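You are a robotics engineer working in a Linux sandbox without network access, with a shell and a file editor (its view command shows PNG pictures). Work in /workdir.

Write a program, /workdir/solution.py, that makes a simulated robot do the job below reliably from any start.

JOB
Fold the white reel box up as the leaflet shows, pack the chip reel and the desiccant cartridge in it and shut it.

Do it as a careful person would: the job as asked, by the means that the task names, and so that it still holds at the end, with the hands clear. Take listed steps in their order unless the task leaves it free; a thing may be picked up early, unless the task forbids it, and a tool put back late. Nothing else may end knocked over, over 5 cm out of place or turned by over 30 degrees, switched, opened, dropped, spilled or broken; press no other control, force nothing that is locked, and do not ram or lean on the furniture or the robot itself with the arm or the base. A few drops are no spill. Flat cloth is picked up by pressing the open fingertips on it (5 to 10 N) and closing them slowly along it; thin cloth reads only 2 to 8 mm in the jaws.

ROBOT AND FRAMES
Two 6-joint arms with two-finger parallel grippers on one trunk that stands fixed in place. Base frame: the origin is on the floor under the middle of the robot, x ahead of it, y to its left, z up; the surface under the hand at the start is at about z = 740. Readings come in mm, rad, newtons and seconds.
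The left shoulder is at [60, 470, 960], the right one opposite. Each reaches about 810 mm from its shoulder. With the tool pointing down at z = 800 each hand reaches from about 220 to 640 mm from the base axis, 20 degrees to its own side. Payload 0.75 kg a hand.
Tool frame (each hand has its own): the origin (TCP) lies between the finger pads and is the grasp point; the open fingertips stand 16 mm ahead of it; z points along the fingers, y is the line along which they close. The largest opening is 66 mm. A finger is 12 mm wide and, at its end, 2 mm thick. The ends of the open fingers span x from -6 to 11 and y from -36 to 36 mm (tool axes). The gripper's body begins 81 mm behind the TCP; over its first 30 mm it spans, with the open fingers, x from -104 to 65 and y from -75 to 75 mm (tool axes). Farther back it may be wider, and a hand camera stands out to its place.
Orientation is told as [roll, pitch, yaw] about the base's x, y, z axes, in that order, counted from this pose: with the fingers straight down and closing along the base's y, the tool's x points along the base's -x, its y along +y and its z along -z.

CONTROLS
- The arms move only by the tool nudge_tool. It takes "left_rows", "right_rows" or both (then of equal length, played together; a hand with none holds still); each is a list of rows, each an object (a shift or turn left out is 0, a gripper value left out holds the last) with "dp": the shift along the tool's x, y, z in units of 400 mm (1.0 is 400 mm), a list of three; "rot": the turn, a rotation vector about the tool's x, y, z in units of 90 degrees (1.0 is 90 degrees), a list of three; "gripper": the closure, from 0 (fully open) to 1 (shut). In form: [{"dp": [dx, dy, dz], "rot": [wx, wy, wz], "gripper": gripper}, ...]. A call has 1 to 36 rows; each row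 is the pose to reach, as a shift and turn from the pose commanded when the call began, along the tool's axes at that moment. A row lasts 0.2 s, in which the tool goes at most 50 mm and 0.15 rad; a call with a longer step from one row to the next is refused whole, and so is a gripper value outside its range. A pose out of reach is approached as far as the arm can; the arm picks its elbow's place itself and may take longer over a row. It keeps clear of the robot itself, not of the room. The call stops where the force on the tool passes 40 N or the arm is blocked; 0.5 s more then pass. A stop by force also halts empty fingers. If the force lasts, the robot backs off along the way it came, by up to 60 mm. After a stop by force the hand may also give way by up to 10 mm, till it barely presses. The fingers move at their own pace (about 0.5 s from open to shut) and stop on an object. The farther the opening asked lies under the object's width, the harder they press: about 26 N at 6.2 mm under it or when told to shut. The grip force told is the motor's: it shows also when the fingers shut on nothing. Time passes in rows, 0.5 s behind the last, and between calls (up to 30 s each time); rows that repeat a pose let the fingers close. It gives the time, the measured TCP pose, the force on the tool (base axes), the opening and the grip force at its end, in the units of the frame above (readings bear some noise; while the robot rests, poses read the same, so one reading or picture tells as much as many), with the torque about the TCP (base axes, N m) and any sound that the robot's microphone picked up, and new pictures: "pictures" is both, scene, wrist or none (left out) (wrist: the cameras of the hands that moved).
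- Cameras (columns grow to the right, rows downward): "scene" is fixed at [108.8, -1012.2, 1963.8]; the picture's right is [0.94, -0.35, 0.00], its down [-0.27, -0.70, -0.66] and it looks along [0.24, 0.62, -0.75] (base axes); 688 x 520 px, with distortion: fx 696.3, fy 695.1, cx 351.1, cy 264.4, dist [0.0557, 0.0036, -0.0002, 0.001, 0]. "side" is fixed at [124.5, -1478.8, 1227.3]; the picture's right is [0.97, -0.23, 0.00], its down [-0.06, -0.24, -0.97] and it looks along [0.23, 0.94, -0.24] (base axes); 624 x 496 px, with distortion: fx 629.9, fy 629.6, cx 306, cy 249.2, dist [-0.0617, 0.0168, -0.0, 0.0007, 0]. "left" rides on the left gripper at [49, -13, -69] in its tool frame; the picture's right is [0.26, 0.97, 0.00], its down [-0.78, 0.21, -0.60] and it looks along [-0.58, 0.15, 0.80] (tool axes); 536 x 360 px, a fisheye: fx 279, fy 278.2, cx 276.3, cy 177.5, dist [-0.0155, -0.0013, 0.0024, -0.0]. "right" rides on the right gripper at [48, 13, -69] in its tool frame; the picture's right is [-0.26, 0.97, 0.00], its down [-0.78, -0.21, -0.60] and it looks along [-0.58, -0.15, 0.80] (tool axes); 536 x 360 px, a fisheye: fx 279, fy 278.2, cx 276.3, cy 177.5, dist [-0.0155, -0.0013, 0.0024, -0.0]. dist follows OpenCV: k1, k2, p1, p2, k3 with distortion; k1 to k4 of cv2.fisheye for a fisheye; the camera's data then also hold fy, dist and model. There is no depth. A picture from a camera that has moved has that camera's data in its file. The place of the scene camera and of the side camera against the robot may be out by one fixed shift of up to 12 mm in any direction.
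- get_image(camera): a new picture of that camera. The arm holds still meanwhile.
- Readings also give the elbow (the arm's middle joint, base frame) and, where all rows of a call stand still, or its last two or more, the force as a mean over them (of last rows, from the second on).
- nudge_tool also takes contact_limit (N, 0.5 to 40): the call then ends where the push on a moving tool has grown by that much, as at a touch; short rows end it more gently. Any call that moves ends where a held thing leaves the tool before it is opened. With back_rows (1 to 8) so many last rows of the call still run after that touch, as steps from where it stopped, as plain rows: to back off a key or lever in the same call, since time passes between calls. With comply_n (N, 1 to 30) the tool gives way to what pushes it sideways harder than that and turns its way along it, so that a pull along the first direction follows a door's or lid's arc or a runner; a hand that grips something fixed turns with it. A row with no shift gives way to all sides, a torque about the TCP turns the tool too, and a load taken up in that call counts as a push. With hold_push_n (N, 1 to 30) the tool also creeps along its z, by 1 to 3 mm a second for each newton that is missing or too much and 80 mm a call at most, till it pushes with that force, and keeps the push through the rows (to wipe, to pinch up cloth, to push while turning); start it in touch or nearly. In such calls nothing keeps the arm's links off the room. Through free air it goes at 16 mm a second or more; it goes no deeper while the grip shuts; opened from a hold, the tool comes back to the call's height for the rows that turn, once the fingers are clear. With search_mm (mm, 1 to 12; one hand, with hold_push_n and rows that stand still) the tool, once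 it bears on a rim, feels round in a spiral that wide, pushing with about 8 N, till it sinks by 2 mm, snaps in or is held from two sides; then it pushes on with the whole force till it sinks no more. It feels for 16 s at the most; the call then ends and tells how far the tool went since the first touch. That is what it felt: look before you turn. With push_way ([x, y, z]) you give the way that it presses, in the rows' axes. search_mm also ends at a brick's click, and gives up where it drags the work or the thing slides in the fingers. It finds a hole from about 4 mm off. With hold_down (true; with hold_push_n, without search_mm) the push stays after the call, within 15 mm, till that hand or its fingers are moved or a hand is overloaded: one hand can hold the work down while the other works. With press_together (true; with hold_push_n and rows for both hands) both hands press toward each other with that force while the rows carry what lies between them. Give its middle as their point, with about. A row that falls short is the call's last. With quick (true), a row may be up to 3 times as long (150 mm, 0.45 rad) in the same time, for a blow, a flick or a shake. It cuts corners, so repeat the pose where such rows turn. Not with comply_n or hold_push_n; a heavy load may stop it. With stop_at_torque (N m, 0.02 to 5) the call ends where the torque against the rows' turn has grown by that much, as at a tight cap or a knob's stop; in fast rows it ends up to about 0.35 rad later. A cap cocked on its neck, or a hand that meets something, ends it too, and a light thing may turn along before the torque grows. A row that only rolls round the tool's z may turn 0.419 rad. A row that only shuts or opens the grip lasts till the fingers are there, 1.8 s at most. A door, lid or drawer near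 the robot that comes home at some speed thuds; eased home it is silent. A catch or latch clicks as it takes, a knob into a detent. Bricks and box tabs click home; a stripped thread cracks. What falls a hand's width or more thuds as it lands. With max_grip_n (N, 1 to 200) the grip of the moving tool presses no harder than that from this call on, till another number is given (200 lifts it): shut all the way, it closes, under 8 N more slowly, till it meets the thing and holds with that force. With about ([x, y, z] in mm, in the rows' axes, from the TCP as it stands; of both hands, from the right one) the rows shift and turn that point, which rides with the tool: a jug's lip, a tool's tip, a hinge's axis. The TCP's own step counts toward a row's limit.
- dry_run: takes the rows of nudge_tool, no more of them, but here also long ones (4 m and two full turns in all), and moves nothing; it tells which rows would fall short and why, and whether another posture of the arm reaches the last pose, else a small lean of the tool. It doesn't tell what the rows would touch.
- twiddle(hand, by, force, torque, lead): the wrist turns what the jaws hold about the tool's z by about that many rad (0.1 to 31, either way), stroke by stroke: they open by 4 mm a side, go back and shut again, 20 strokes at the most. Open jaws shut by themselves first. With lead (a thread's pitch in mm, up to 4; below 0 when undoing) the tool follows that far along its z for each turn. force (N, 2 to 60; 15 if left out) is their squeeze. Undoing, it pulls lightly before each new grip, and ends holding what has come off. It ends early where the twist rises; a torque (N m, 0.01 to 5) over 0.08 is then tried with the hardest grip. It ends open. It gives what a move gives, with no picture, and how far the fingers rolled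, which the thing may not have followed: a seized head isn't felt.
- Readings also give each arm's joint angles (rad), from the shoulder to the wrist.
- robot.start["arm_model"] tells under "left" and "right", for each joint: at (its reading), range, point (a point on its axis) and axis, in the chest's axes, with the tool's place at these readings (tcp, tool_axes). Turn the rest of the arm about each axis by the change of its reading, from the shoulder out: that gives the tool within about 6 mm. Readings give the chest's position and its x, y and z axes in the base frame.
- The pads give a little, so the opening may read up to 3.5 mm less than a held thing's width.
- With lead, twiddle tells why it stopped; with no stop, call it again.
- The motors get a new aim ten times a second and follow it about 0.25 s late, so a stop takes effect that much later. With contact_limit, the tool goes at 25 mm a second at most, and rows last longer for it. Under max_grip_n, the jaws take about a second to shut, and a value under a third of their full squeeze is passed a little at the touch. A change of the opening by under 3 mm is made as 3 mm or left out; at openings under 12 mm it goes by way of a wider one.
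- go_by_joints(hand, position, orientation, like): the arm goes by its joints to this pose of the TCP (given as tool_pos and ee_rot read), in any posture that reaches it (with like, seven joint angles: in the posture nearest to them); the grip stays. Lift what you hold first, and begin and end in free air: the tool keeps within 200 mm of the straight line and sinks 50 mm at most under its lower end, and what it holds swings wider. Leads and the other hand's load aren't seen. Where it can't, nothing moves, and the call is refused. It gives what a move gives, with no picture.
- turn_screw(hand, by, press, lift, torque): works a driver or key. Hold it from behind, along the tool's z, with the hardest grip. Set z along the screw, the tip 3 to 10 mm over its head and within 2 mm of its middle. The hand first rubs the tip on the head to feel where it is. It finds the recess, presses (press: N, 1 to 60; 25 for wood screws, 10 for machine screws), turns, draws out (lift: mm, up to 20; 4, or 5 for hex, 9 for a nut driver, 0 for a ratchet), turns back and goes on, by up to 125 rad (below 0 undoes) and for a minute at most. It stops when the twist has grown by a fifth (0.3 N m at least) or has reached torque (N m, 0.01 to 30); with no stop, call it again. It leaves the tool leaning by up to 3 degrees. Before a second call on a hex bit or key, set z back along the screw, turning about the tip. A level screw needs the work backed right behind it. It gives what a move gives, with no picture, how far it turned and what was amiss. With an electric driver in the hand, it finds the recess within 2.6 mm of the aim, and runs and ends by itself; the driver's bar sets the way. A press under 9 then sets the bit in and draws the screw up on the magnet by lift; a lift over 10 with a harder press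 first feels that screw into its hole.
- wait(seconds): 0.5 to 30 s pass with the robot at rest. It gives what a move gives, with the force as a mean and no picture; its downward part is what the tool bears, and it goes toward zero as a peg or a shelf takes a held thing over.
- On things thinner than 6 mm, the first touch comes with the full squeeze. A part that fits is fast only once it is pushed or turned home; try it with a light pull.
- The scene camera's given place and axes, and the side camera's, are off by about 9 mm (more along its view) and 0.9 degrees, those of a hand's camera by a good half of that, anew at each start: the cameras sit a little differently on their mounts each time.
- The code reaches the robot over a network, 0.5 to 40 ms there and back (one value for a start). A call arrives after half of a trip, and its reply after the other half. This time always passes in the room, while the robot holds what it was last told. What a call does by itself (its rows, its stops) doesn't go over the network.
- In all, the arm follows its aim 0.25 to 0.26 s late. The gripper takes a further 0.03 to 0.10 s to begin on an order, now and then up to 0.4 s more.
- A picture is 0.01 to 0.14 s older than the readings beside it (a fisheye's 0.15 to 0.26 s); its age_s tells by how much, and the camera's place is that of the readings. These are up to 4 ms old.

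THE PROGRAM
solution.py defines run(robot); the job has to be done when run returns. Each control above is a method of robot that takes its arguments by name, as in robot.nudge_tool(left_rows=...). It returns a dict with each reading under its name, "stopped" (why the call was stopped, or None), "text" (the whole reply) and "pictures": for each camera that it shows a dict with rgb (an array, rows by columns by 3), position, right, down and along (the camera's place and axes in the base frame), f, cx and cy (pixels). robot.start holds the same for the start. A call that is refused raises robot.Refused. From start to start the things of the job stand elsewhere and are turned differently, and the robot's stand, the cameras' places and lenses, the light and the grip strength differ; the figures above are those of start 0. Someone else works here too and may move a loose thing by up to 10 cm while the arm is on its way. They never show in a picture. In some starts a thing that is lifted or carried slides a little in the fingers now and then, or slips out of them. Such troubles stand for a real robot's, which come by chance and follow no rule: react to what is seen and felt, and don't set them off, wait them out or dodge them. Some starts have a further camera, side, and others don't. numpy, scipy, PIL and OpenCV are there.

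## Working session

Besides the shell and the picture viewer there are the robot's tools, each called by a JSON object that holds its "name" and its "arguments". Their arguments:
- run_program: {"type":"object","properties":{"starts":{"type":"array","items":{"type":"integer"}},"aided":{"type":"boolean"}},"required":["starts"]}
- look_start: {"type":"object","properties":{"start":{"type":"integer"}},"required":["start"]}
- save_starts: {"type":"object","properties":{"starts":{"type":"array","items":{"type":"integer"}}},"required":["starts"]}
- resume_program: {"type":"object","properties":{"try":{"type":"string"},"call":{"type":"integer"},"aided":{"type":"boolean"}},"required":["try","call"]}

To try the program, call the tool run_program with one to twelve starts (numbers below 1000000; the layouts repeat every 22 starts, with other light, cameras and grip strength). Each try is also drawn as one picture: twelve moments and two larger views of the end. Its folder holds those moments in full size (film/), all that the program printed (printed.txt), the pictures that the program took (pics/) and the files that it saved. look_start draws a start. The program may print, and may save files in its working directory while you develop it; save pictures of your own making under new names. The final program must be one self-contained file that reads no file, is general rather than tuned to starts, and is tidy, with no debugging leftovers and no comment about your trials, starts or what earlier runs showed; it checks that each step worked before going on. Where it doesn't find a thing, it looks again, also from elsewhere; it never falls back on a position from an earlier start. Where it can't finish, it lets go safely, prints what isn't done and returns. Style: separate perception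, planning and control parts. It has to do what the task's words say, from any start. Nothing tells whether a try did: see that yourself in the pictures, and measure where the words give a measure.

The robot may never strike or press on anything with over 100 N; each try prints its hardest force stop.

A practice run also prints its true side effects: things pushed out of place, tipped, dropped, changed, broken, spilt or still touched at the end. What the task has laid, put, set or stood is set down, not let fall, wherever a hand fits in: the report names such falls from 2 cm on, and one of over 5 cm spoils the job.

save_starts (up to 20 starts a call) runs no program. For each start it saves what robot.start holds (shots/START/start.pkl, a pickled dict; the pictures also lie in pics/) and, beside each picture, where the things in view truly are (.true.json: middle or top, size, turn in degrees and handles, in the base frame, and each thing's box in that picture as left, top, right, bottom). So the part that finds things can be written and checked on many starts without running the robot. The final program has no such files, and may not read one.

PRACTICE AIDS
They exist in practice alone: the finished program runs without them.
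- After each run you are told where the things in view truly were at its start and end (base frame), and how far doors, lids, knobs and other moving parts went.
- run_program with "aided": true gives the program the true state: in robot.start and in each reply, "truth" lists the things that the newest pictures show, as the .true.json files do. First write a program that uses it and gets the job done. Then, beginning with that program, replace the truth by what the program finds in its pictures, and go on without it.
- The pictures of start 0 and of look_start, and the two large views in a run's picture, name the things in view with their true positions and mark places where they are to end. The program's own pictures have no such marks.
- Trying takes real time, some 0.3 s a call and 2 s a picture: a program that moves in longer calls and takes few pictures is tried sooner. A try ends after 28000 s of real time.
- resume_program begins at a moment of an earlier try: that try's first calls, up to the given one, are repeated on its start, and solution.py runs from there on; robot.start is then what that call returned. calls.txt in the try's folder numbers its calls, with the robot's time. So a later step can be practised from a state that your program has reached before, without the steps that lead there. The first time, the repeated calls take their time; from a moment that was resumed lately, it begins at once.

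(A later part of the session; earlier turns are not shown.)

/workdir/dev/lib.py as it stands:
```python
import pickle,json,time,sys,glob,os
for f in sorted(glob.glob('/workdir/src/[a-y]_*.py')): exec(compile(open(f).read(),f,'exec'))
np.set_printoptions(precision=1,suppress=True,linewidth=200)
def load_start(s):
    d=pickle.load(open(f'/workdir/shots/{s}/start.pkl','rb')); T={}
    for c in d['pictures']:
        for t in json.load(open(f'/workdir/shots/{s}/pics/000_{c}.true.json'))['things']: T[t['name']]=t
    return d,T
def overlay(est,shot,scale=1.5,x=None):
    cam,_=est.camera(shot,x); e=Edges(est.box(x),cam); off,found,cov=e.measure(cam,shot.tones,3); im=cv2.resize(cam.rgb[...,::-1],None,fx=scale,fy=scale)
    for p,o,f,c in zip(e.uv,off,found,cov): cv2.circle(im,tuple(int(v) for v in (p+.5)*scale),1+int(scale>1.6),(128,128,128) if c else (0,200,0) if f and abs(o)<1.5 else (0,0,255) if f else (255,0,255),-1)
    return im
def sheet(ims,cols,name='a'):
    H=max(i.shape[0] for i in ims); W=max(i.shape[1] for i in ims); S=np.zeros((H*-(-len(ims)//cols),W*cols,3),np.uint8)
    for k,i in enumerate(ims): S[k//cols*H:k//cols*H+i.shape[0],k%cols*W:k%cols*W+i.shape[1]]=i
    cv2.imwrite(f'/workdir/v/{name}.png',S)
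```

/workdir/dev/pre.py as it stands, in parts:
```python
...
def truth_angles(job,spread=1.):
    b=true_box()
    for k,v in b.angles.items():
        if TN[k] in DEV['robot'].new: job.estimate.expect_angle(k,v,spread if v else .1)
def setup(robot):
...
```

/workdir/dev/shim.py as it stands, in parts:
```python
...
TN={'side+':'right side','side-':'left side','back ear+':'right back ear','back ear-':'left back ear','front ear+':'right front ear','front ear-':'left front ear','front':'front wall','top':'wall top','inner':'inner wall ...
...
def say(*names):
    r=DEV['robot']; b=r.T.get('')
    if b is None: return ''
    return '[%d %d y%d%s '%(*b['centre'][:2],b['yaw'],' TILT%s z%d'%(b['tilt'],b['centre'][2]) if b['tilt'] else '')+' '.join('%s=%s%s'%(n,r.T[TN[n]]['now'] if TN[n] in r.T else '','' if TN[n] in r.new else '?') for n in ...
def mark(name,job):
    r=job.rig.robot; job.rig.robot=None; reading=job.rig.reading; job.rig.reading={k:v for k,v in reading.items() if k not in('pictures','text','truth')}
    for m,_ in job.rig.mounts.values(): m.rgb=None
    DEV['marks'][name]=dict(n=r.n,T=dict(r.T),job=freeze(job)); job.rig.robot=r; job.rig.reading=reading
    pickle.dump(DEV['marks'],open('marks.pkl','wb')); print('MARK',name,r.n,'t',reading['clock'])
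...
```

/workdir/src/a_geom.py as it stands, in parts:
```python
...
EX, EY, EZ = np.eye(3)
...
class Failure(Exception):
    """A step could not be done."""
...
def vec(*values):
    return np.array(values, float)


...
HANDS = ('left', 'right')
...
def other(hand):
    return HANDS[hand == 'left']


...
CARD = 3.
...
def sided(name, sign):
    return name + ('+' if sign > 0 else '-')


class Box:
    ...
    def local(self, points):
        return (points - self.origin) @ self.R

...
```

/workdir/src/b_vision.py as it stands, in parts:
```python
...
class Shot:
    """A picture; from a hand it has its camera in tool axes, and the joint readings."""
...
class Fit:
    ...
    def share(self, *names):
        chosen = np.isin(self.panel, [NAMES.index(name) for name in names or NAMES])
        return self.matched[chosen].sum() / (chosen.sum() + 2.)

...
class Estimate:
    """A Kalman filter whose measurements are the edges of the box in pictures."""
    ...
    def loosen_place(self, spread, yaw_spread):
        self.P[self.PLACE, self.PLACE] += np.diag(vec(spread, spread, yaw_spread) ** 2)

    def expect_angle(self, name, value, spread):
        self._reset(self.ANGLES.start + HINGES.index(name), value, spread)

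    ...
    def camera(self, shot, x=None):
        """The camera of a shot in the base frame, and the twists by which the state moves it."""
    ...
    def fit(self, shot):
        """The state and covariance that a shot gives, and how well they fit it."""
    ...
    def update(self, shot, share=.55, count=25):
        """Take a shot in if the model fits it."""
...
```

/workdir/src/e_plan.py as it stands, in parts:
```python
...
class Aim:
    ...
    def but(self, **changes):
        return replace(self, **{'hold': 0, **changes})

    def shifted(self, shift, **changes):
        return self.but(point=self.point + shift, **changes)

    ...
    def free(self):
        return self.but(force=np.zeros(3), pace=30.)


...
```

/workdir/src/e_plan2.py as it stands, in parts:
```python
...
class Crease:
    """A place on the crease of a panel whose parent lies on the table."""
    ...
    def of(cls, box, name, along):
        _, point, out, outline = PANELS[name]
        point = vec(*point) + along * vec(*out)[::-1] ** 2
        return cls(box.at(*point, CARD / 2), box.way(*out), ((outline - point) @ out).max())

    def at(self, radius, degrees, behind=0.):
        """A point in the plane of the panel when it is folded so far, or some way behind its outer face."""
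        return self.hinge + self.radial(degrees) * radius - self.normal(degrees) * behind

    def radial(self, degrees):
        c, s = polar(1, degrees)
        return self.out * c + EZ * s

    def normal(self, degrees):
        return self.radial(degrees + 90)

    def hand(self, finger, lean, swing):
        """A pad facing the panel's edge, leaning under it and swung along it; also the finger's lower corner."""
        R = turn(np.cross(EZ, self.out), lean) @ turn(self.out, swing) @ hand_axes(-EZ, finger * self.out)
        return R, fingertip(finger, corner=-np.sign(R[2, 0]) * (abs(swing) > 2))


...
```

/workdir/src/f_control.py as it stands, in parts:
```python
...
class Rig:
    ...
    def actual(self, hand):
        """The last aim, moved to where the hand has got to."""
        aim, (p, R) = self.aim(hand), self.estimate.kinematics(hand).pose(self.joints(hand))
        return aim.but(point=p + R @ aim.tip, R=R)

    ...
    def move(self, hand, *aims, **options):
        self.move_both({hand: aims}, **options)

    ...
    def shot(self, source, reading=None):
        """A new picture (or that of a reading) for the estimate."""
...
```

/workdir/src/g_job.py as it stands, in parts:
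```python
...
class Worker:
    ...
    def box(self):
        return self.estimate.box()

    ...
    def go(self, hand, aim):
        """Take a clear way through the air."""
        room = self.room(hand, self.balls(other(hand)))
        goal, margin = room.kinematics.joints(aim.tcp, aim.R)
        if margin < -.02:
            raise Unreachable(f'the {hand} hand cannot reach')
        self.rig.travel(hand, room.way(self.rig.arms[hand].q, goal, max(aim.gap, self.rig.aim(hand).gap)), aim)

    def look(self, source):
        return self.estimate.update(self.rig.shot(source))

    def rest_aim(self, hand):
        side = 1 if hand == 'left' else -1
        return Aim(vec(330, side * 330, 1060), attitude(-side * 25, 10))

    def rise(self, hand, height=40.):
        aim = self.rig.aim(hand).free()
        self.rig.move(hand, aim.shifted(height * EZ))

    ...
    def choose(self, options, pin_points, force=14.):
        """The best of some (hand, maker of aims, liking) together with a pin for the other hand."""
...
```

View /workdir/runs/025_start4/film.png

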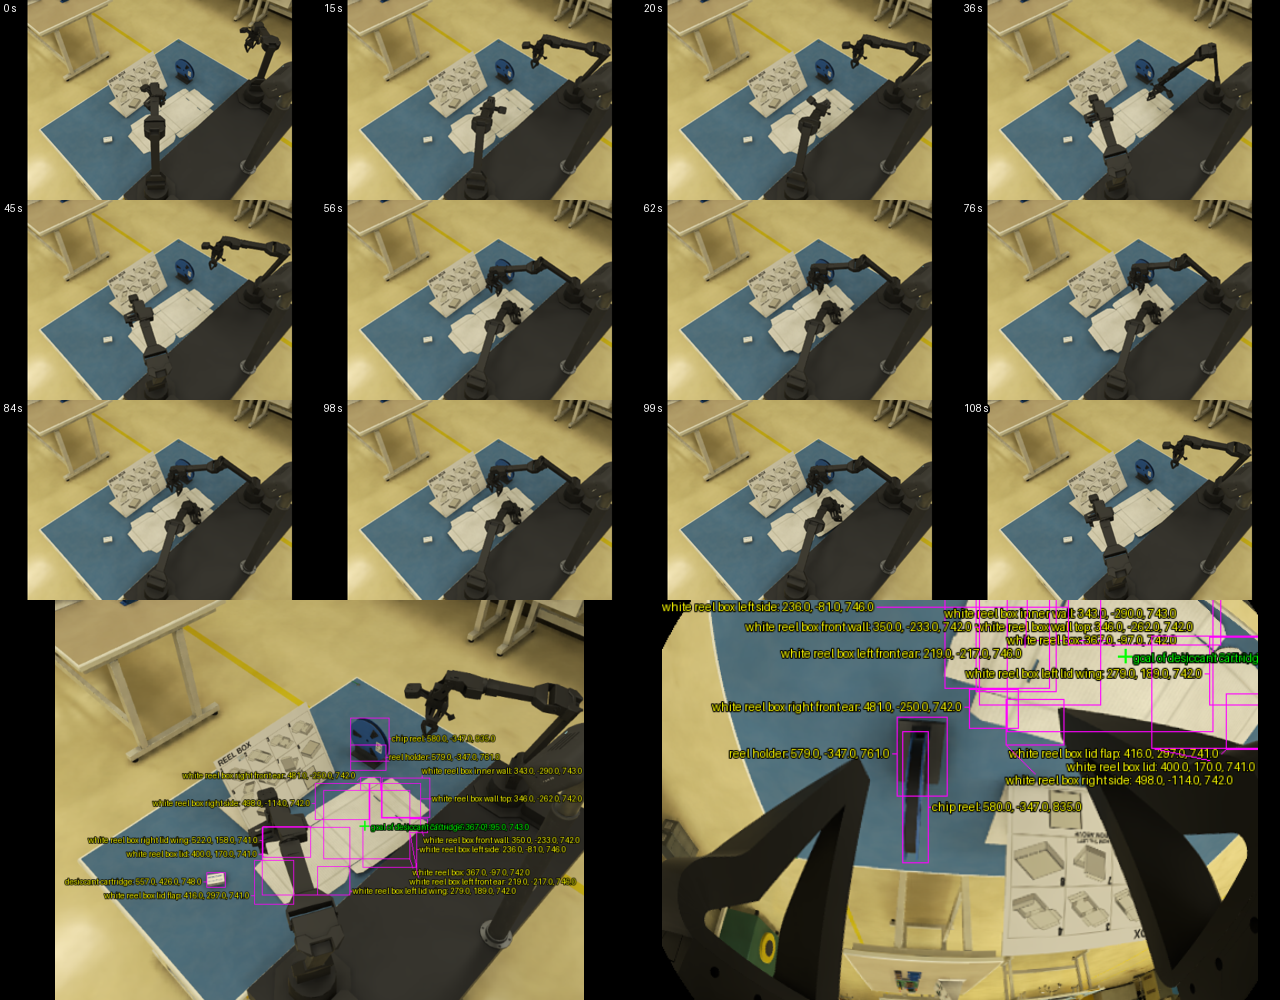

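```bash
cd /workdir; cat >> src/e_plan2.py <<'E'
E
python3 - <<'E'
s=open('/workdir/src/e_plan2.py').read()
s=s.replace("""    def normal(self, degrees):
        return self.radial(degrees + 90)
""","""    def normal(self, degrees):
        return self.radial(degrees + 90)

    def angle(self, point, behind=0.):
        \"\"\"How far the panel is folded when a point lies some way behind it.\"\"\"
        x, z = (point - self.hinge) @ self.out, (point - self.hinge)[2]
        return np.degrees(np.arctan2(z, x) + np.arcsin(min(behind / np.hypot(x, z), 1)))
""")
open('/workdir/src/e_plan2.py','w').write(s)
E
cat > dev/w4.py <<'E'
from functools import partial
def pick(job,fn,n,s,leans,swings,pins,**kw):
    opts=[(h,partial(fn,name=n,along=V,finger=f,lean=L,swing=sw,**kw),-abs(sw)/200) for h in HANDS for V in(-85,0,85) for f in(1,-1) for L in leans for sw in swings]
    e,h,m,pin=job.choose(opts,pins); print(fn.__name__,n,'%.2f'%e,h,m and list(m.keywords.values())[1:5])
    if e<-.1: raise Failure('no way')
    return h,m,pin
def away(job):
    for h in HANDS: job.rise(h,15)
    for h in HANDS: job.go(h,job.rest_aim(h))
def roll(job,s,push):
    n,o=sided('side',s),sided('side',-s); T=job.rig.robot.T
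    h,make,pin=pick(job,roll_stages,n,s,(12,),(0,-15,15),lambda m:[job.box.at(-s*137,np.clip(m.keywords['along']+dv,-65,65),CARD) for dv in(0,-40,40)],push=push)
    job.go(h,make(job.box)[0]); job.pin(other(h),pin); job.estimate.loosen_place(1.5,.01); f=job.look(h); A=make(job.box); out=[]
    for seg in(A[1:5],A[5:8],A[8:11]):
        job.rig.move(h,*seg); e=job.box.local(job.rig.actual(h).point)-job.box.local(seg[-1].point); out.append('%s/%s/%s(%.0f,%.0f,%.0f)'%(T['']['tilt'],T[TN[o]]['now'],T[TN[n]]['now'],*e))
    job.rig.move(h,*A[11:]); job.rise(other(h)); job.estimate.expect_angle(o,9,4); job.estimate.expect_angle(n,job.box.angles[n],3); job.estimate.loosen_place(2,.015)
    g=[job.look(x) for x in HANDS]; print(f and '%.2f'%f.share(),' '.join(out),say(n,o),'est',[x and round(x.share(),2) for x in g],vec(job.box.angles[n],job.box.angles[o])); away(job)
def fold(job,s):
    n=sided('side',s); T=job.rig.robot.T
    h,make,pin=pick(job,fold_stages,n,s,(8,),(0,-20,20),lambda m:[job.box.at(-s*u,np.clip(m.keywords['along'],-65,65),CARD) for u in(60,20)])
    job.go(h,make(job.box)[0]); job.pin(other(h),pin); job.estimate.loosen_place(1.5,.01); f=job.look(h); A=make(job.box); cr=Crease.of(job.box,n,make.keywords['along']); out=[]
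    job.rig.move(h,*A[1:4])
    for i in range(4,len(A),2):
        seg=A[i:i+2]; job.rig.move(h,*seg); a=job.rig.actual(h).point
        out.append('%.0f:%.0f:%s/%s r%.0f'%(cr.angle(seg[-1].point,2),cr.angle(a,2),T[TN[n]]['now'],T['']['tilt'],np.linalg.norm(np.cross(a-cr.hinge,np.cross(EZ,cr.out)))))
    job.rig.shot('scene'); back=[a.free().but(pace=12) for a in A[:3:-1] if cr.angle(a.point)>45]
    job.rig.move(h,*back,back[-1].shifted(50*EZ,pace=20)); print(f and '%.2f'%f.share(),' | '.join(out),say(n,sided('front ear',s),sided('back ear',s)))
    job.estimate.expect_angle(n,82,8); job.estimate.loosen_place(3,.02)
    for k in('front ear','back ear'): job.estimate.expect_angle(sided(k,s),-20,15)
    job.rise(other(h)); g=[job.look(x) for x in HANDS]; print('est',[x and round(x.share(),2) for x in g],vec(*[job.box.angles[sided(k,s)] for k in('side','front ear','back ear')]),job.box.origin[:2]); truth_angles(job); away(job)
def trial(robot,job):
    job=job or setup(robot)
    roll(job,-1,6.5); roll(job,1,4); mark('rolled',job); fold(job,1); fold(job,-1); job.rig.shot('scene'); mark('sides',job)
E
dev/mk "pre w4"; for s in 12 17 21 19 15 9; do echo == $s; python3 dev/fake.py $s 2>&1 | grep -E "stages|Error|Fail|Unreach|est \["; done
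```

```text
== 12
l 0.98 r 0.98 r 0.98 r 0.98 r 0.98 est [364.   3.] [20.8] [364 3 y21 ]
roll_stages side- 0.20 right [-85, -1, 12, 0]
0.98 0/0.0/0.0(-0,-0,-0) 0/0.0/0.0(-0,-0,-0) 0/0.0/0.0(-0,-0,-0) [364 3 y21 side-=0.0 side+=0.0] est [np.float64(0.98), np.float64(0.98)] [0. 9.]
roll_stages side+ 0.32 left [0, -1, 12, -15]
0.98 0/0.0/0.0(-0,0,-0) 0/0.0/0.0(-0,0,-0) 0/0.0/0.0(-0,-0,-0) [364 3 y21 side+=0.0 side-=0.0] est [np.float64(0.98), np.float64(0.98)] [9. 9.]
fold_stages side+ 0.82 left [85, -1, 8, -20]
est [np.float64(0.98), np.float64(0.98)] [ 82. -20. -20.] [364.   3.]
fold_stages side- 0.40 right [-85, -1, 8, 0]
est [np.float64(0.98), np.float64(0.98)] [ 82. -20. -20.] [364.   3.]
== 17
l 0.98 l 0.98 l 0.98 l 0.98 r 0.98 r 0.98 r 0.98 r 0.98 est [413.  61.] [-20.9] [413 61 y-21 ]
roll_stages side- 0.65 left [0, 1, 12, 0]
0.98 0/0.0/0.0(-0,0,-0) 0/0.0/0.0(-0,0,-0) 0/0.0/0.0(-0,0,-0) [413 61 y-21 side-=0.0 side+=0.0] est [np.float64(0.98), np.float64(0.98)] [0. 9.]
roll_stages side+ 0.25 right [-85, 1, 12, 15]
0.98 0/0.0/0.0(-0,-0,-0) 0/0.0/0.0(-0,0,-0) 0/0.0/0.0(-0,0,-0) [413 61 y-21 side+=0.0 side-=0.0] est [np.float64(0.98), np.float64(0.98)] [9. 9.]
fold_stages side+ 0.50 right [-85, 1, 8, 20]
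est [np.float64(0.98), np.float64(0.98)] [ 82. -20. -20.] [413.  61.]
fold_stages side- 0.33 left [0, 1, 8, 0]
est [np.float64(0.98), np.float64(0.98)] [ 82. -20. -20.] [413.  61.]
== 21
l 0.98 l 0.98 l 0.98 l 0.98 r 0.98 r 0.98 r 0.98 r 0.98 est [413.  59.] [-3.1] [413 59 y-3 ]
roll_stages side- 0.28 left [0, 1, 12, 0]
0.98 0/0.0/0.0(-0,0,-0) 0/0.0/0.0(-0,0,-0) 0/0.0/0.0(-0,0,-0) [413 59 y-3 side-=0.0 side+=0.0] est [np.float64(0.98), np.float64(0.98)] [0. 9.]
roll_stages side+ -inf None None
    h,make,pin=pick(job,roll_stages,n,s,(12,),(0,-15,15),lambda m:[job.box.at(-s*137,np.clip(m.keywords['along']+dv,-65,65),CARD) for dv in(0,-40,40)],push=push)
    if e<-.1: raise Failure('no way')
sol.Failure: no way
== 19
l 0.98 l 0.98 l 0.98 l 0.98 r 0.98 r 0.98 r 0.98 r 0.98 est [406. -68.] [6.] [406 -68 y6 ]
roll_stages side- 0.15 right [0, -1, 12, 0]
0.98 0/0.0/0.0(-0,-0,-0) 0/0.0/0.0(-0,-0,-0) 0/0.0/0.0(-0,-0,-0) [406 -68 y6 side-=0.0 side+=0.0] est [np.float64(0.98), np.float64(0.98)] [0. 9.]
roll_stages side+ -inf None None
    h,make,pin=pick(job,roll_stages,n,s,(12,),(0,-15,15),lambda m:[job.box.at(-s*137,np.clip(m.keywords['along']+dv,-65,65),CARD) for dv in(0,-40,40)],push=push)
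    if e<-.1: raise Failure('no way')
sol.Failure: no way
== 15
l 0.98 l 0.98 l 0.98 r 0.98 r 0.98 r 0.98 r 0.98 est [472. -77.] [16.] [472 -77 y16 ]
roll_stages side- -0.13 right [85, 1, 12, 0]
    h,make,pin=pick(job,roll_stages,n,s,(12,),(0,-15,15),lambda m:[job.box.at(-s*137,np.clip(m.keywords['along']+dv,-65,65),CARD) for dv in(0,-40,40)],push=push)
    if e<-.1: raise Failure('no way')
sol.Failure: no way
== 9
l 0.98 l 0.98 l 0.98 r 0.98 r 0.98 r 0.98 r 0.98 est [ 416. -117.] [10.1] [416 -117 y10 ]
roll_stages side- -0.06 right [0, -1, 12, 0]
0.98 0/0.0/0.0(-0,-0,-0) 0/0.0/0.0(-0,-0,-0) 0/0.0/0.0(-0,-0,-0) [416 -117 y10 side-=0.0 side+=0.0] est [np.float64(0.98), np.float64(0.98)] [0. 9.]
roll_stages side+ -inf None None
    h,make,pin=pick(job,roll_stages,n,s,(12,),(0,-15,15),lambda m:[job.box.at(-s*137,np.clip(m.keywords['along']+dv,-65,65),CARD) for dv in(0,-40,40)],push=push)
    if e<-.1: raise Failure('no way')
sol.Failure: no way
```

{"name": "run_program", "arguments": {"starts": [12,17], "aided": true}}

```text
start 12: the program ran to its end; ended at 161 s after 91 calls; force stops 0; side effects: none; picture: runs/026_start12/film.png
truly, at the start (base frame, mm): white reel box middle [364.0, 3.0, 741.0], turned 21.0 degrees; chip reel middle [539.0, -321.0, 835.0], turned 21.0 degrees; white reel box inside top [364.0, 5.0, 743.0], turned 21.0 degrees; desiccant cartridge middle [492.0, 321.0, 748.0], turned -155.0 degrees; white reel box back wall middle [316.0, 131.0, 741.0], turned to -0.0 degrees (shut 90.0, open 0.0); white reel box right back ear middle [439.0, 178.0, 741.0], turned to 0.0 degrees (shut 90.0, open 0.0); white reel box left back ear middle [193.0, 84.0, 741.0], turned to 0.0 degrees (shut 90.0, open 0.0); white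 reel box lid middle [269.0, 255.0, 741.0], turned to 0.0 degrees (shut 90.0, open 0.0); white reel box right side middle [488.0, 50.0, 741.0], turned to 0.0 degrees (shut 90.0, open 0.0); white reel box left side middle [241.0, -44.0, 741.0], turned to 0.0 degrees (shut 90.0, open 0.0); white reel box right lid wing middle [382.0, 301.0, 741.0], turned to 0.0 degrees (shut 90.0, open 0.0); white reel box left lid wing middle [153.0, 215.0, 741.0], turned to 0.0 degrees (shut 90.0, open 0.0); white reel box front wall middle [413.0, -125.0, 741.0], turned to -0.0 degrees (shut 90.0, open 0.0); white reel box lid flap middle [224.0, 374.0, 741.0], turned to 0.0 degrees (shut 90.0, open 0.0); white reel box right front ear middle [537.0, -79.0, 741.0], turned to -0.0 degrees (shut 90.0, open 0.0); white reel box wall top middle [423.0, -152.0, 741.0], turned to -0.0 degrees (shut 90.0, open 0.0)
truly, at the end (base frame, mm): white reel box middle [370.0, 12.0, 742.0], turned 22.0 degrees; chip reel middle [539.0, -321.0, 835.0], turned 21.0 degrees; white reel box inside top [369.0, 14.0, 743.0], turned 22.0 degrees; desiccant cartridge middle [492.0, 321.0, 748.0], turned -155.0 degrees; white reel box right lid wing middle [383.0, 311.0, 742.0], turned to 0.8 degrees (shut 90.0, open 0.0); white reel box lid middle [271.0, 263.0, 741.0], turned to 0.0 degrees (shut 90.0, open 0.0); white reel box lid flap middle [224.0, 382.0, 742.0], turned to 0.0 degrees (shut 90.0, open 0.0); white reel box left front ear middle [311.0, -158.0, 765.0], turned to -8.4 degrees (shut 90.0, open 0.0); white reel box right back ear middle [442.0, 188.0, 742.0], turned to 0.9 degrees (shut 90.0, open 0.0); reel holder middle [538.0, -321.0, 761.0], turned -69.0 degrees; white reel box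 back wall middle [319.0, 140.0, 741.0], turned to -0.0 degrees (shut 90.0, open 0.0); white reel box inner wall middle [441.0, -169.0, 742.0], turned to -0.1 degrees (shut 90.0, open 0.0); white reel box left lid wing middle [156.0, 221.0, 742.0], turned to 0.0 degrees (shut 90.0, open 0.0); white reel box wall top middle [431.0, -142.0, 742.0], turned to -0.1 degrees (shut 90.0, open 0.0); white reel box front wall middle [420.0, -115.0, 742.0], turned to 0.1 degrees (shut 90.0, open 0.0); white reel box left back ear middle [211.0, 96.0, 765.0], turned to -8.4 degrees (shut 90.0, open 0.0)
truly, parts that move: white reel box back wall turns from 90 (shut) to 0 (open) degrees: -0 at the start, -0 to 1.7 on the way, -0 at the end; white reel box right back ear turns from 90 (shut) to 0 (open) degrees: 0 at the start, 0 to 1.3 on the way, 0.9 at the end; white reel box left back ear turns from 90 (shut) to 0 (open) degrees: 0 at the start, -16.5 to 0.7 on the way, -8.4 at the end; white reel box lid turns from 90 (shut) to 0 (open) degrees: 0 at the start, -0.8 to 0 on the way, 0 at the end; white reel box right side turns from 90 (shut) to 0 (open) degrees: 0 at the start, -0.3 to 6.3 on the way, 0.8 at the end; white reel box left side turns from 90 (shut) to 0 (open) degrees: 0 at the start, 0 to 143.5 on the way, 75.3 at the end; white reel box right lid wing turns from 90 (shut) to 0 (open) degrees: 0 at the start, 0 to 3.3 on the way, 0.8 at the end; white reel box left lid wing turns from 90 (shut) to 0 (open) degrees: 0 at the start, 0 to 0 on the way, 0 at the end
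l 0.92 l 0.88 left the left hand cannot reach
l 0.98 r 0.88 r 0.88 r None r 0.96 est [364.6   2.8] [20.9] [364 3 y21 ]
MARK cal 22 t 33.1
roll_stages side- 0.22 right [-85, -1, 12, 0]
0.97 0/0.0/-0.0(1,2,1) 6/6.3/4.7(1,3,-3) 0/0.8/0.7(10,-4,-2) [364 4 y21 side-=0.7 side+=0.8] est [np.float64(0.84), np.float64(0.97)] [-0.8  2.6]
roll_stages side+ 0.28 left [85, 1, 12, -15]
0.97 0/0.7/0.8(-1,2,1) 8/7.6/1.4(-0,4,-2) 0/5.7/-0.3(-16,-2,-6) [366 8 y22 side+=-0.0 side-=5.8] est [np.float64(0.94), None] [1.6 6.6]
MARK rolled 52 t 93.7
fold_stages side+ 0.85 left [85, -1, 8, -20]
0.80 23:30:0.9/0 r28 | 55:81:0.9/0 r29 | 88:131:0.9/0 r43 | 116:158:0.9/0 r58 | 150:179:0.9/0 r59 [366 9 y22 side+=0.9 front ear+=1.3 back ear+=1.3]
est [np.float64(0.81), None] [ 82. -20. -20.] [366.1   6.9]
fold_stages side- 0.51 right [-85, -1, 8, 0]
0.97 23:17:20.2/0 r49 | 55:43:40.7/0 r43 | 88:99:90.0/0 r40 | 116:126:118.8/0 r43 | 150:149:143.5/0 r44 [371 11 y22 side-=75.3 front ear-=-8.4 back ear-=-8.4]
est [np.float64(0.92), np.float64(0.96)] [ 74.9  -8.1 -20. ] [370.1  12.8]
MARK sides 91 t 160.9

start 17: the program ran to its end; ended at 166 s after 93 calls; force stops 0; side effects: none; picture: runs/026_start17/film.png
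truly, at the start (base frame, mm): white reel box middle [413.0, 61.0, 741.0], turned -21.0 degrees; chip reel middle [626.0, -257.0, 835.0], turned 32.0 degrees; white reel box inside top [414.0, 63.0, 743.0], turned -21.0 degrees; desiccant cartridge middle [373.0, 518.0, 748.0], turned 145.0 degrees; white reel box left back ear middle [339.0, 236.0, 741.0], turned to 0.0 degrees (shut 90.0, open 0.0); white reel box back wall middle [462.0, 189.0, 741.0], turned to -0.0 degrees (shut 90.0, open 0.0); white reel box left side middle [290.0, 108.0, 741.0], turned to 0.0 degrees (shut 90.0, open 0.0); white reel box left lid wing middle [396.0, 360.0, 741.0], turned to 0.0 degrees (shut 90.0, open 0.0); white reel box lid middle [509.0, 312.0, 741.0], turned to 0.0 degrees (shut 90.0, open 0.0); white reel box right back ear middle [585.0, 142.0, 741.0], turned to 0.0 degrees (shut 90.0, open 0.0); white reel box right side middle [537.0, 14.0, 741.0], turned to 0.0 degrees (shut 90.0, open 0.0); white reel box left front ear middle [241.0, -20.0, 741.0], turned to -0.0 degrees (shut 90.0, open 0.0); white reel box right lid wing middle [625.0, 272.0, 741.0], turned to 0.0 degrees (shut 90.0, open 0.0); white reel box front wall middle [364.0, -67.0, 741.0], turned to -0.0 degrees (shut 90.0, open 0.0); white reel box lid flap middle [555.0, 432.0, 741.0], turned to 0.0 degrees (shut 90.0, open 0.0); white reel box wall top middle [354.0, -94.0, 741.0], turned to -0.0 degrees (shut 90.0, open 0.0)
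truly, at the end (base frame, mm): white reel box middle [417.0, 51.0, 742.0], turned -22.0 degrees; chip reel middle [626.0, -257.0, 835.0], turned 32.0 degrees; white reel box inside top [418.0, 52.0, 743.0], turned -22.0 degrees; desiccant cartridge middle [373.0, 518.0, 748.0], turned 145.0 degrees; white reel box left back ear middle [358.0, 221.0, 765.0], turned to -8.6 degrees (shut 90.0, open 0.0); white reel box left lid wing middle [404.0, 349.0, 742.0], turned to 1.4 degrees (shut 90.0, open 0.0); white reel box lid middle [516.0, 301.0, 741.0], turned to -0.0 degrees (shut 90.0, open 0.0); white reel box back wall middle [468.0, 178.0, 742.0], turned to 0.0 degrees (shut 90.0, open 0.0); white reel box left side middle [312.0, 92.0, 766.0], turned to 75.4 degrees (shut 90.0, open 0.0); white reel box inner wall middle [345.0, -130.0, 742.0], turned to -0.0 degrees (shut 90.0, open 0.0); white reel box wall top middle [356.0, -104.0, 742.0], turned to -0.0 degrees (shut 90.0, open 0.0); white reel box right front ear middle [480.0, -122.0, 762.0], turned to -8.6 degrees (shut 90.0, open 0.0); white reel box lid flap middle [563.0, 420.0, 742.0], turned to 0.0 degrees (shut 90.0, open 0.0); white reel box front wall middle [367.0, -77.0, 742.0], turned to 0.0 degrees (shut 90.0, open 0.0); white reel box left front ear middle [258.0, -34.0, 765.0], turned to -8.6 degrees (shut 90.0, open 0.0); white reel box right back ear middle [580.0, 133.0, 762.0], turned to -8.7 degrees (shut 90.0, open 0.0)
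truly, parts that move: white reel box left back ear turns from 90 (shut) to 0 (open) degrees: 0 at the start, -17.4 to 0 on the way, -8.6 at the end; white reel box back wall turns from 90 (shut) to 0 (open) degrees: -0 at the start, -0 to 9.4 on the way, 0 at the end; white reel box left side turns from 90 (shut) to 0 (open) degrees: 0 at the start, 0 to 143.8 on the way, 75.4 at the end; white reel box left lid wing turns from 90 (shut) to 0 (open) degrees: 0 at the start, 0 to 2.6 on the way, 1.4 at the end; white reel box lid turns from 90 (shut) to 0 (open) degrees: 0 at the start, 0 to 0 on the way, -0 at the end; white reel box right back ear turns from 90 (shut) to 0 (open) degrees: 0 at the start, -21.4 to 0.2 on the way, -8.7 at the end; white reel box right side turns from 90 (shut) to 0 (open) degrees: 0 at the start, 0 to 145.2 on the way, 63.6 at the end; white reel box left front ear turns from 90 (shut) to 0 (open) degrees: -0 at the start, -17.4 to 0.6 on the way, -8.6 at the end
l 0.94 l 0.96 l 0.96 l 0.97 r 0.95 r 0.91 r 0.85 r 0.97 est [412.7  60.7] [-20.6] [413 61 y-21 ]
MARK cal 24 t 37.5
roll_stages side- 0.64 left [0, 1, 12, 0]
0.96 0/0.0/-0.0(1,0,-0) 7/6.8/3.0(1,0,-3) 31/30.8/7.1(-1,-1,-2) [410 58 y-21 side-=1.3 side+=7.7] est [np.float64(0.96), np.float64(0.97)] [1.1 8.5]
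roll_stages side+ 0.27 right [-85, 1, 12, 15]
0.76 0/1.3/7.7(-3,-3,-1) 6/5.6/15.9(-4,-3,-5) 29/28.8/21.0(-1,-6,-9) [411 56 y-22 side+=11.4 side-=10.9] est [np.float64(0.71), np.float64(0.74)] [8.9 9. ]
MARK rolled 54 t 100.9
fold_stages side+ 0.58 right [-85, 1, 8, 20]
0.95 26:21:29.2/0 r46 | 60:53:57.3/0 r42 | 91:103:102.5/0 r39 | 119:136:135.6/0 r41 | 150:146:145.2/0 r41 [412 54 y-23 side+=78.3 front ear+=-10.8 back ear+=-10.8]
est [np.float64(0.65), np.float64(0.8)] [ 82. -20. -20.] [409.2  54.9]
fold_stages side- 0.11 left [0, 1, 8, 0]
0.97 28:19:24.5/0 r46 | 62:50:48.2/0 r40 | 93:109:99.5/0 r42 | 121:133:125.8/0 r45 | 150:150:143.7/0 r46 [418 52 y-21 side-=75.4 front ear-=-8.6 back ear-=-8.6]
est [np.float64(0.94), np.float64(0.78)] [ 75. -20. -20.] [416.1  48.2]
MARK sides 93 t 165.7
```

```bash
cd /workdir; cat >> dev/lib.py <<'E'
def load_rec(run):
    S,L=pickle.load(open(f'/workdir/runs/{run}/rec.pkl','rb')); out=[]
    for s in S:
        cam=object.__new__(Camera); cam.__dict__.update(s['cam']); cam.rgb=cv2.imdecode(s['cam']['rgb'],1)
        est=Estimate(); est.x,est.P=s['x'].copy(),s['P'].copy(); s['est']=est; s['shot']=Shot(s['source'],cam,s['q']); out.append(s)
    return out
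E
python3 - <<'E'
exec(open('/workdir/dev/lib.py').read())
S=load_rec('026_start17'); print([(i,s['source'],s['n']) for i,s in enumerate(S)])
ims=[]
for s in [S[i] for i in (-8,-7,-6,-3,-2,-1)]:
    x,P,f=s['est'].fit(s['shot']); im=overlay(s['est'],s['shot'],1.25 if s['q'] is not None else 0.9,x); ims.append(im)
sheet(ims,2)
E
```

```text
[(0, 'left', 2), (1, 'right', 4), (2, 'left', 8), (3, 'left', 10), (4, 'left', 12), (5, 'left', 14), (6, 'right', 17), (7, 'right', 19), (8, 'right', 21), (9, 'right', 23), (10, 'left', 28), (11, 'left', 34), (12, 'right', 35), (13, 'right', 43), (14, 'left', 49), (15, 'right', 50), (16, 'right', 58), (17, 'scene', 65), (18, 'left', 68), (19, 'right', 69), (20, 'left', 77), (21, 'scene', 84), (22, 'left', 87), (23, 'right', 88), (24, 'scene', 93)]
```

View /workdir/v/a.png

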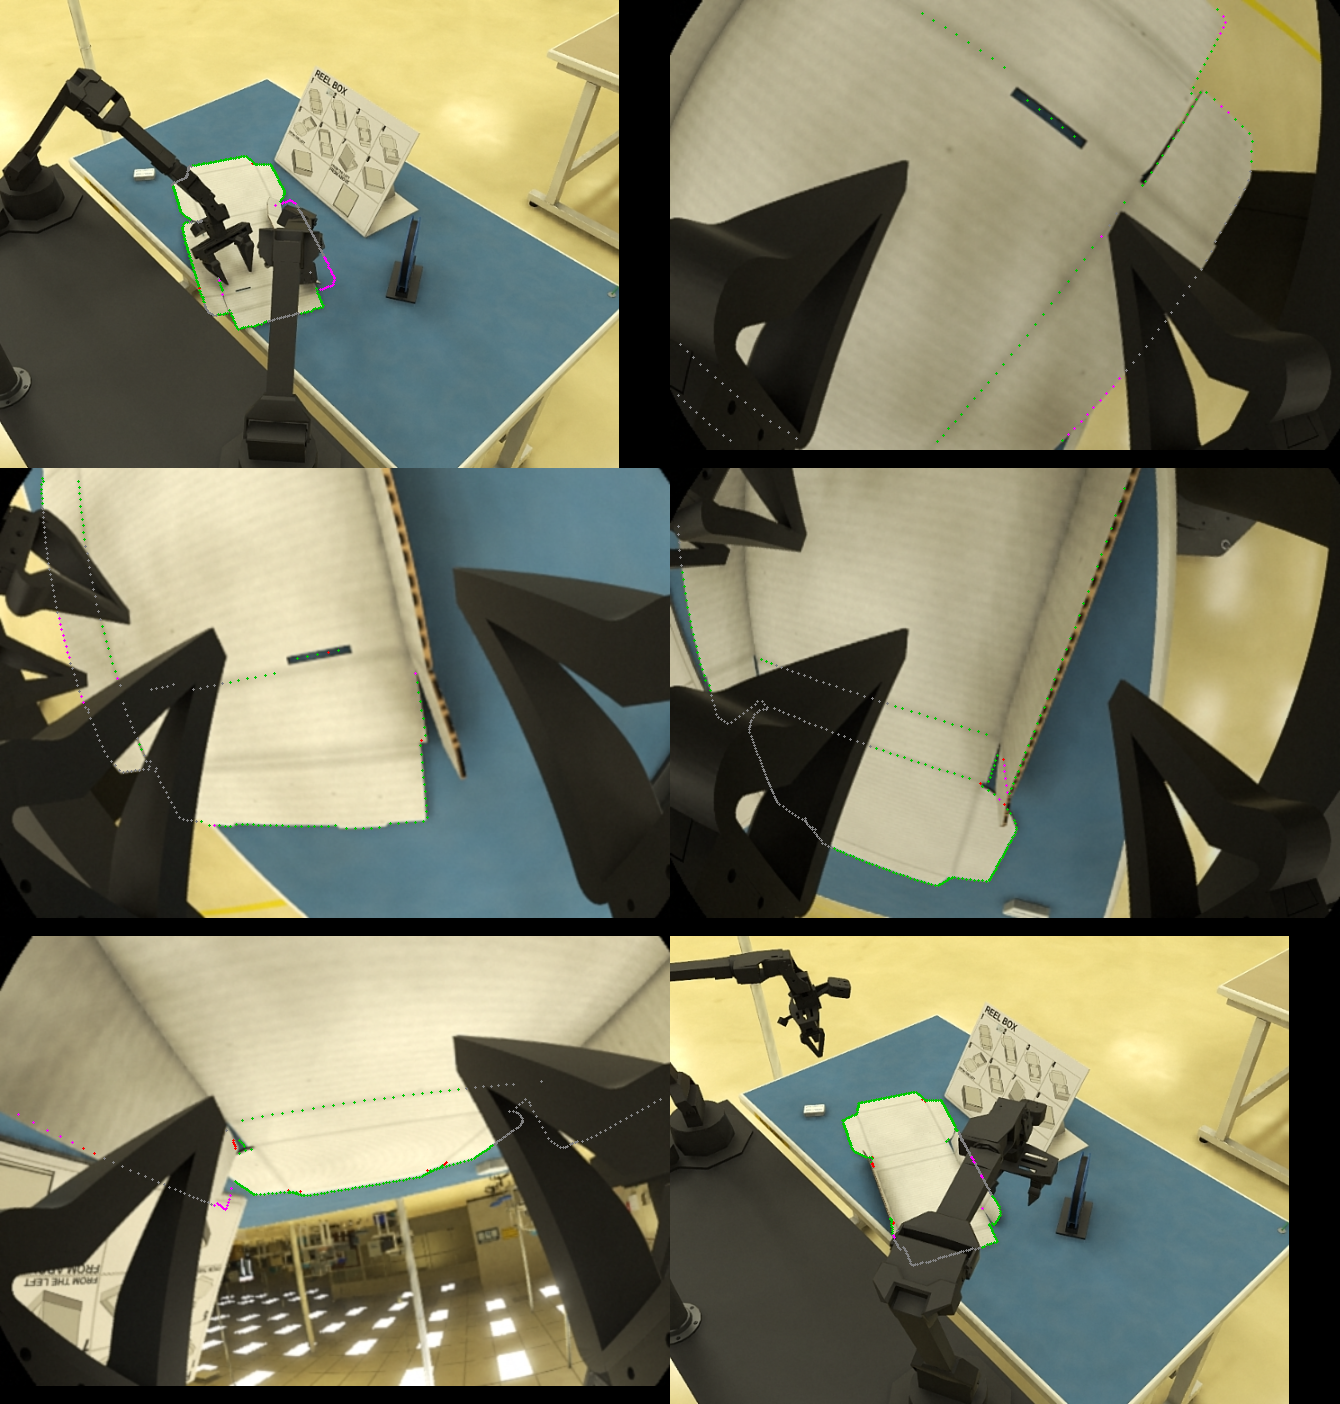

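```bash
cd /workdir; python3 - <<'E'
import pickle
S,L=pickle.load(open(f'runs/026_start17/rec.pkl','rb'))
for s in S[16:]: print(s['n'],s['source'],s['true'][2]['side+'],'right side' in s['new'],s['true'][2]['side-'],s['true'][2]['back ear+'])
E
sed -n 64,94p runs/026_start17/calls.txt | cut -c1-100
```

```text
58 right 11.4 True 10.9 0.2
65 scene 145.2 True 10.9 -21.4
68 left 78.3 True 10.9 -10.8
69 right 78.3 True 10.9 -10.8
77 left 63.4 True 10.8 -8.8
84 scene 63.6 True 143.8 -8.7
87 left 63.6 True 75.4 -8.7
88 right 63.6 True 75.4 -8.7
93 scene 63.6 False 75.4 -8.7
64 120.3 s nudge_tool
65 120.3 s get_image
66 123.7 s nudge_tool
67 125.0 s nudge_tool
68 125.0 s get_image
69 125.2 s get_image
70 126.0 s nudge_tool
71 126.7 s nudge_tool
72 131.0 s nudge_tool
73 135.8 s nudge_tool
74 139.6 s nudge_tool
75 143.0 s nudge_tool
76 144.5 s nudge_tool
77 144.5 s get_image
78 146.4 s nudge_tool
79 147.8 s nudge_tool
80 149.1 s nudge_tool
81 150.4 s nudge_tool
82 151.7 s nudge_tool
83 153.0 s nudge_tool
84 153.0 s get_image
85 156.2 s nudge_tool
86 157.5 s nudge_tool
87 157.5 s get_image
88 157.7 s get_image
89 158.5 s nudge_tool
90 159.2 s nudge_tool
91 162.6 s nudge_tool
92 165.7 s nudge_tool
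93 165.7 s get_image
```

```bash
cd /workdir; ls runs/026_start17/film; python3 - <<'E'
exec(open('/workdir/dev/lib.py').read())
S=load_rec('026_start17')
ims=[cv2.imread(f) for f in sorted(glob.glob('runs/026_start17/film/*'))[-4:]]
ims=[cv2.resize(i[100:400,100:500],None,fx=1.3,fy=1.3) for i in ims]+[S[20]['shot'].camera.rgb[...,::-1]]
sheet(ims,3)
E
```

```text
00_0s.png
01_13s.png
02_34s.png
03_48s.png
04_60s.png
05_80s.png
06_91s.png
07_116s.png
08_127s.png
09_143s.png
10_163s.png
11_166s.png
```

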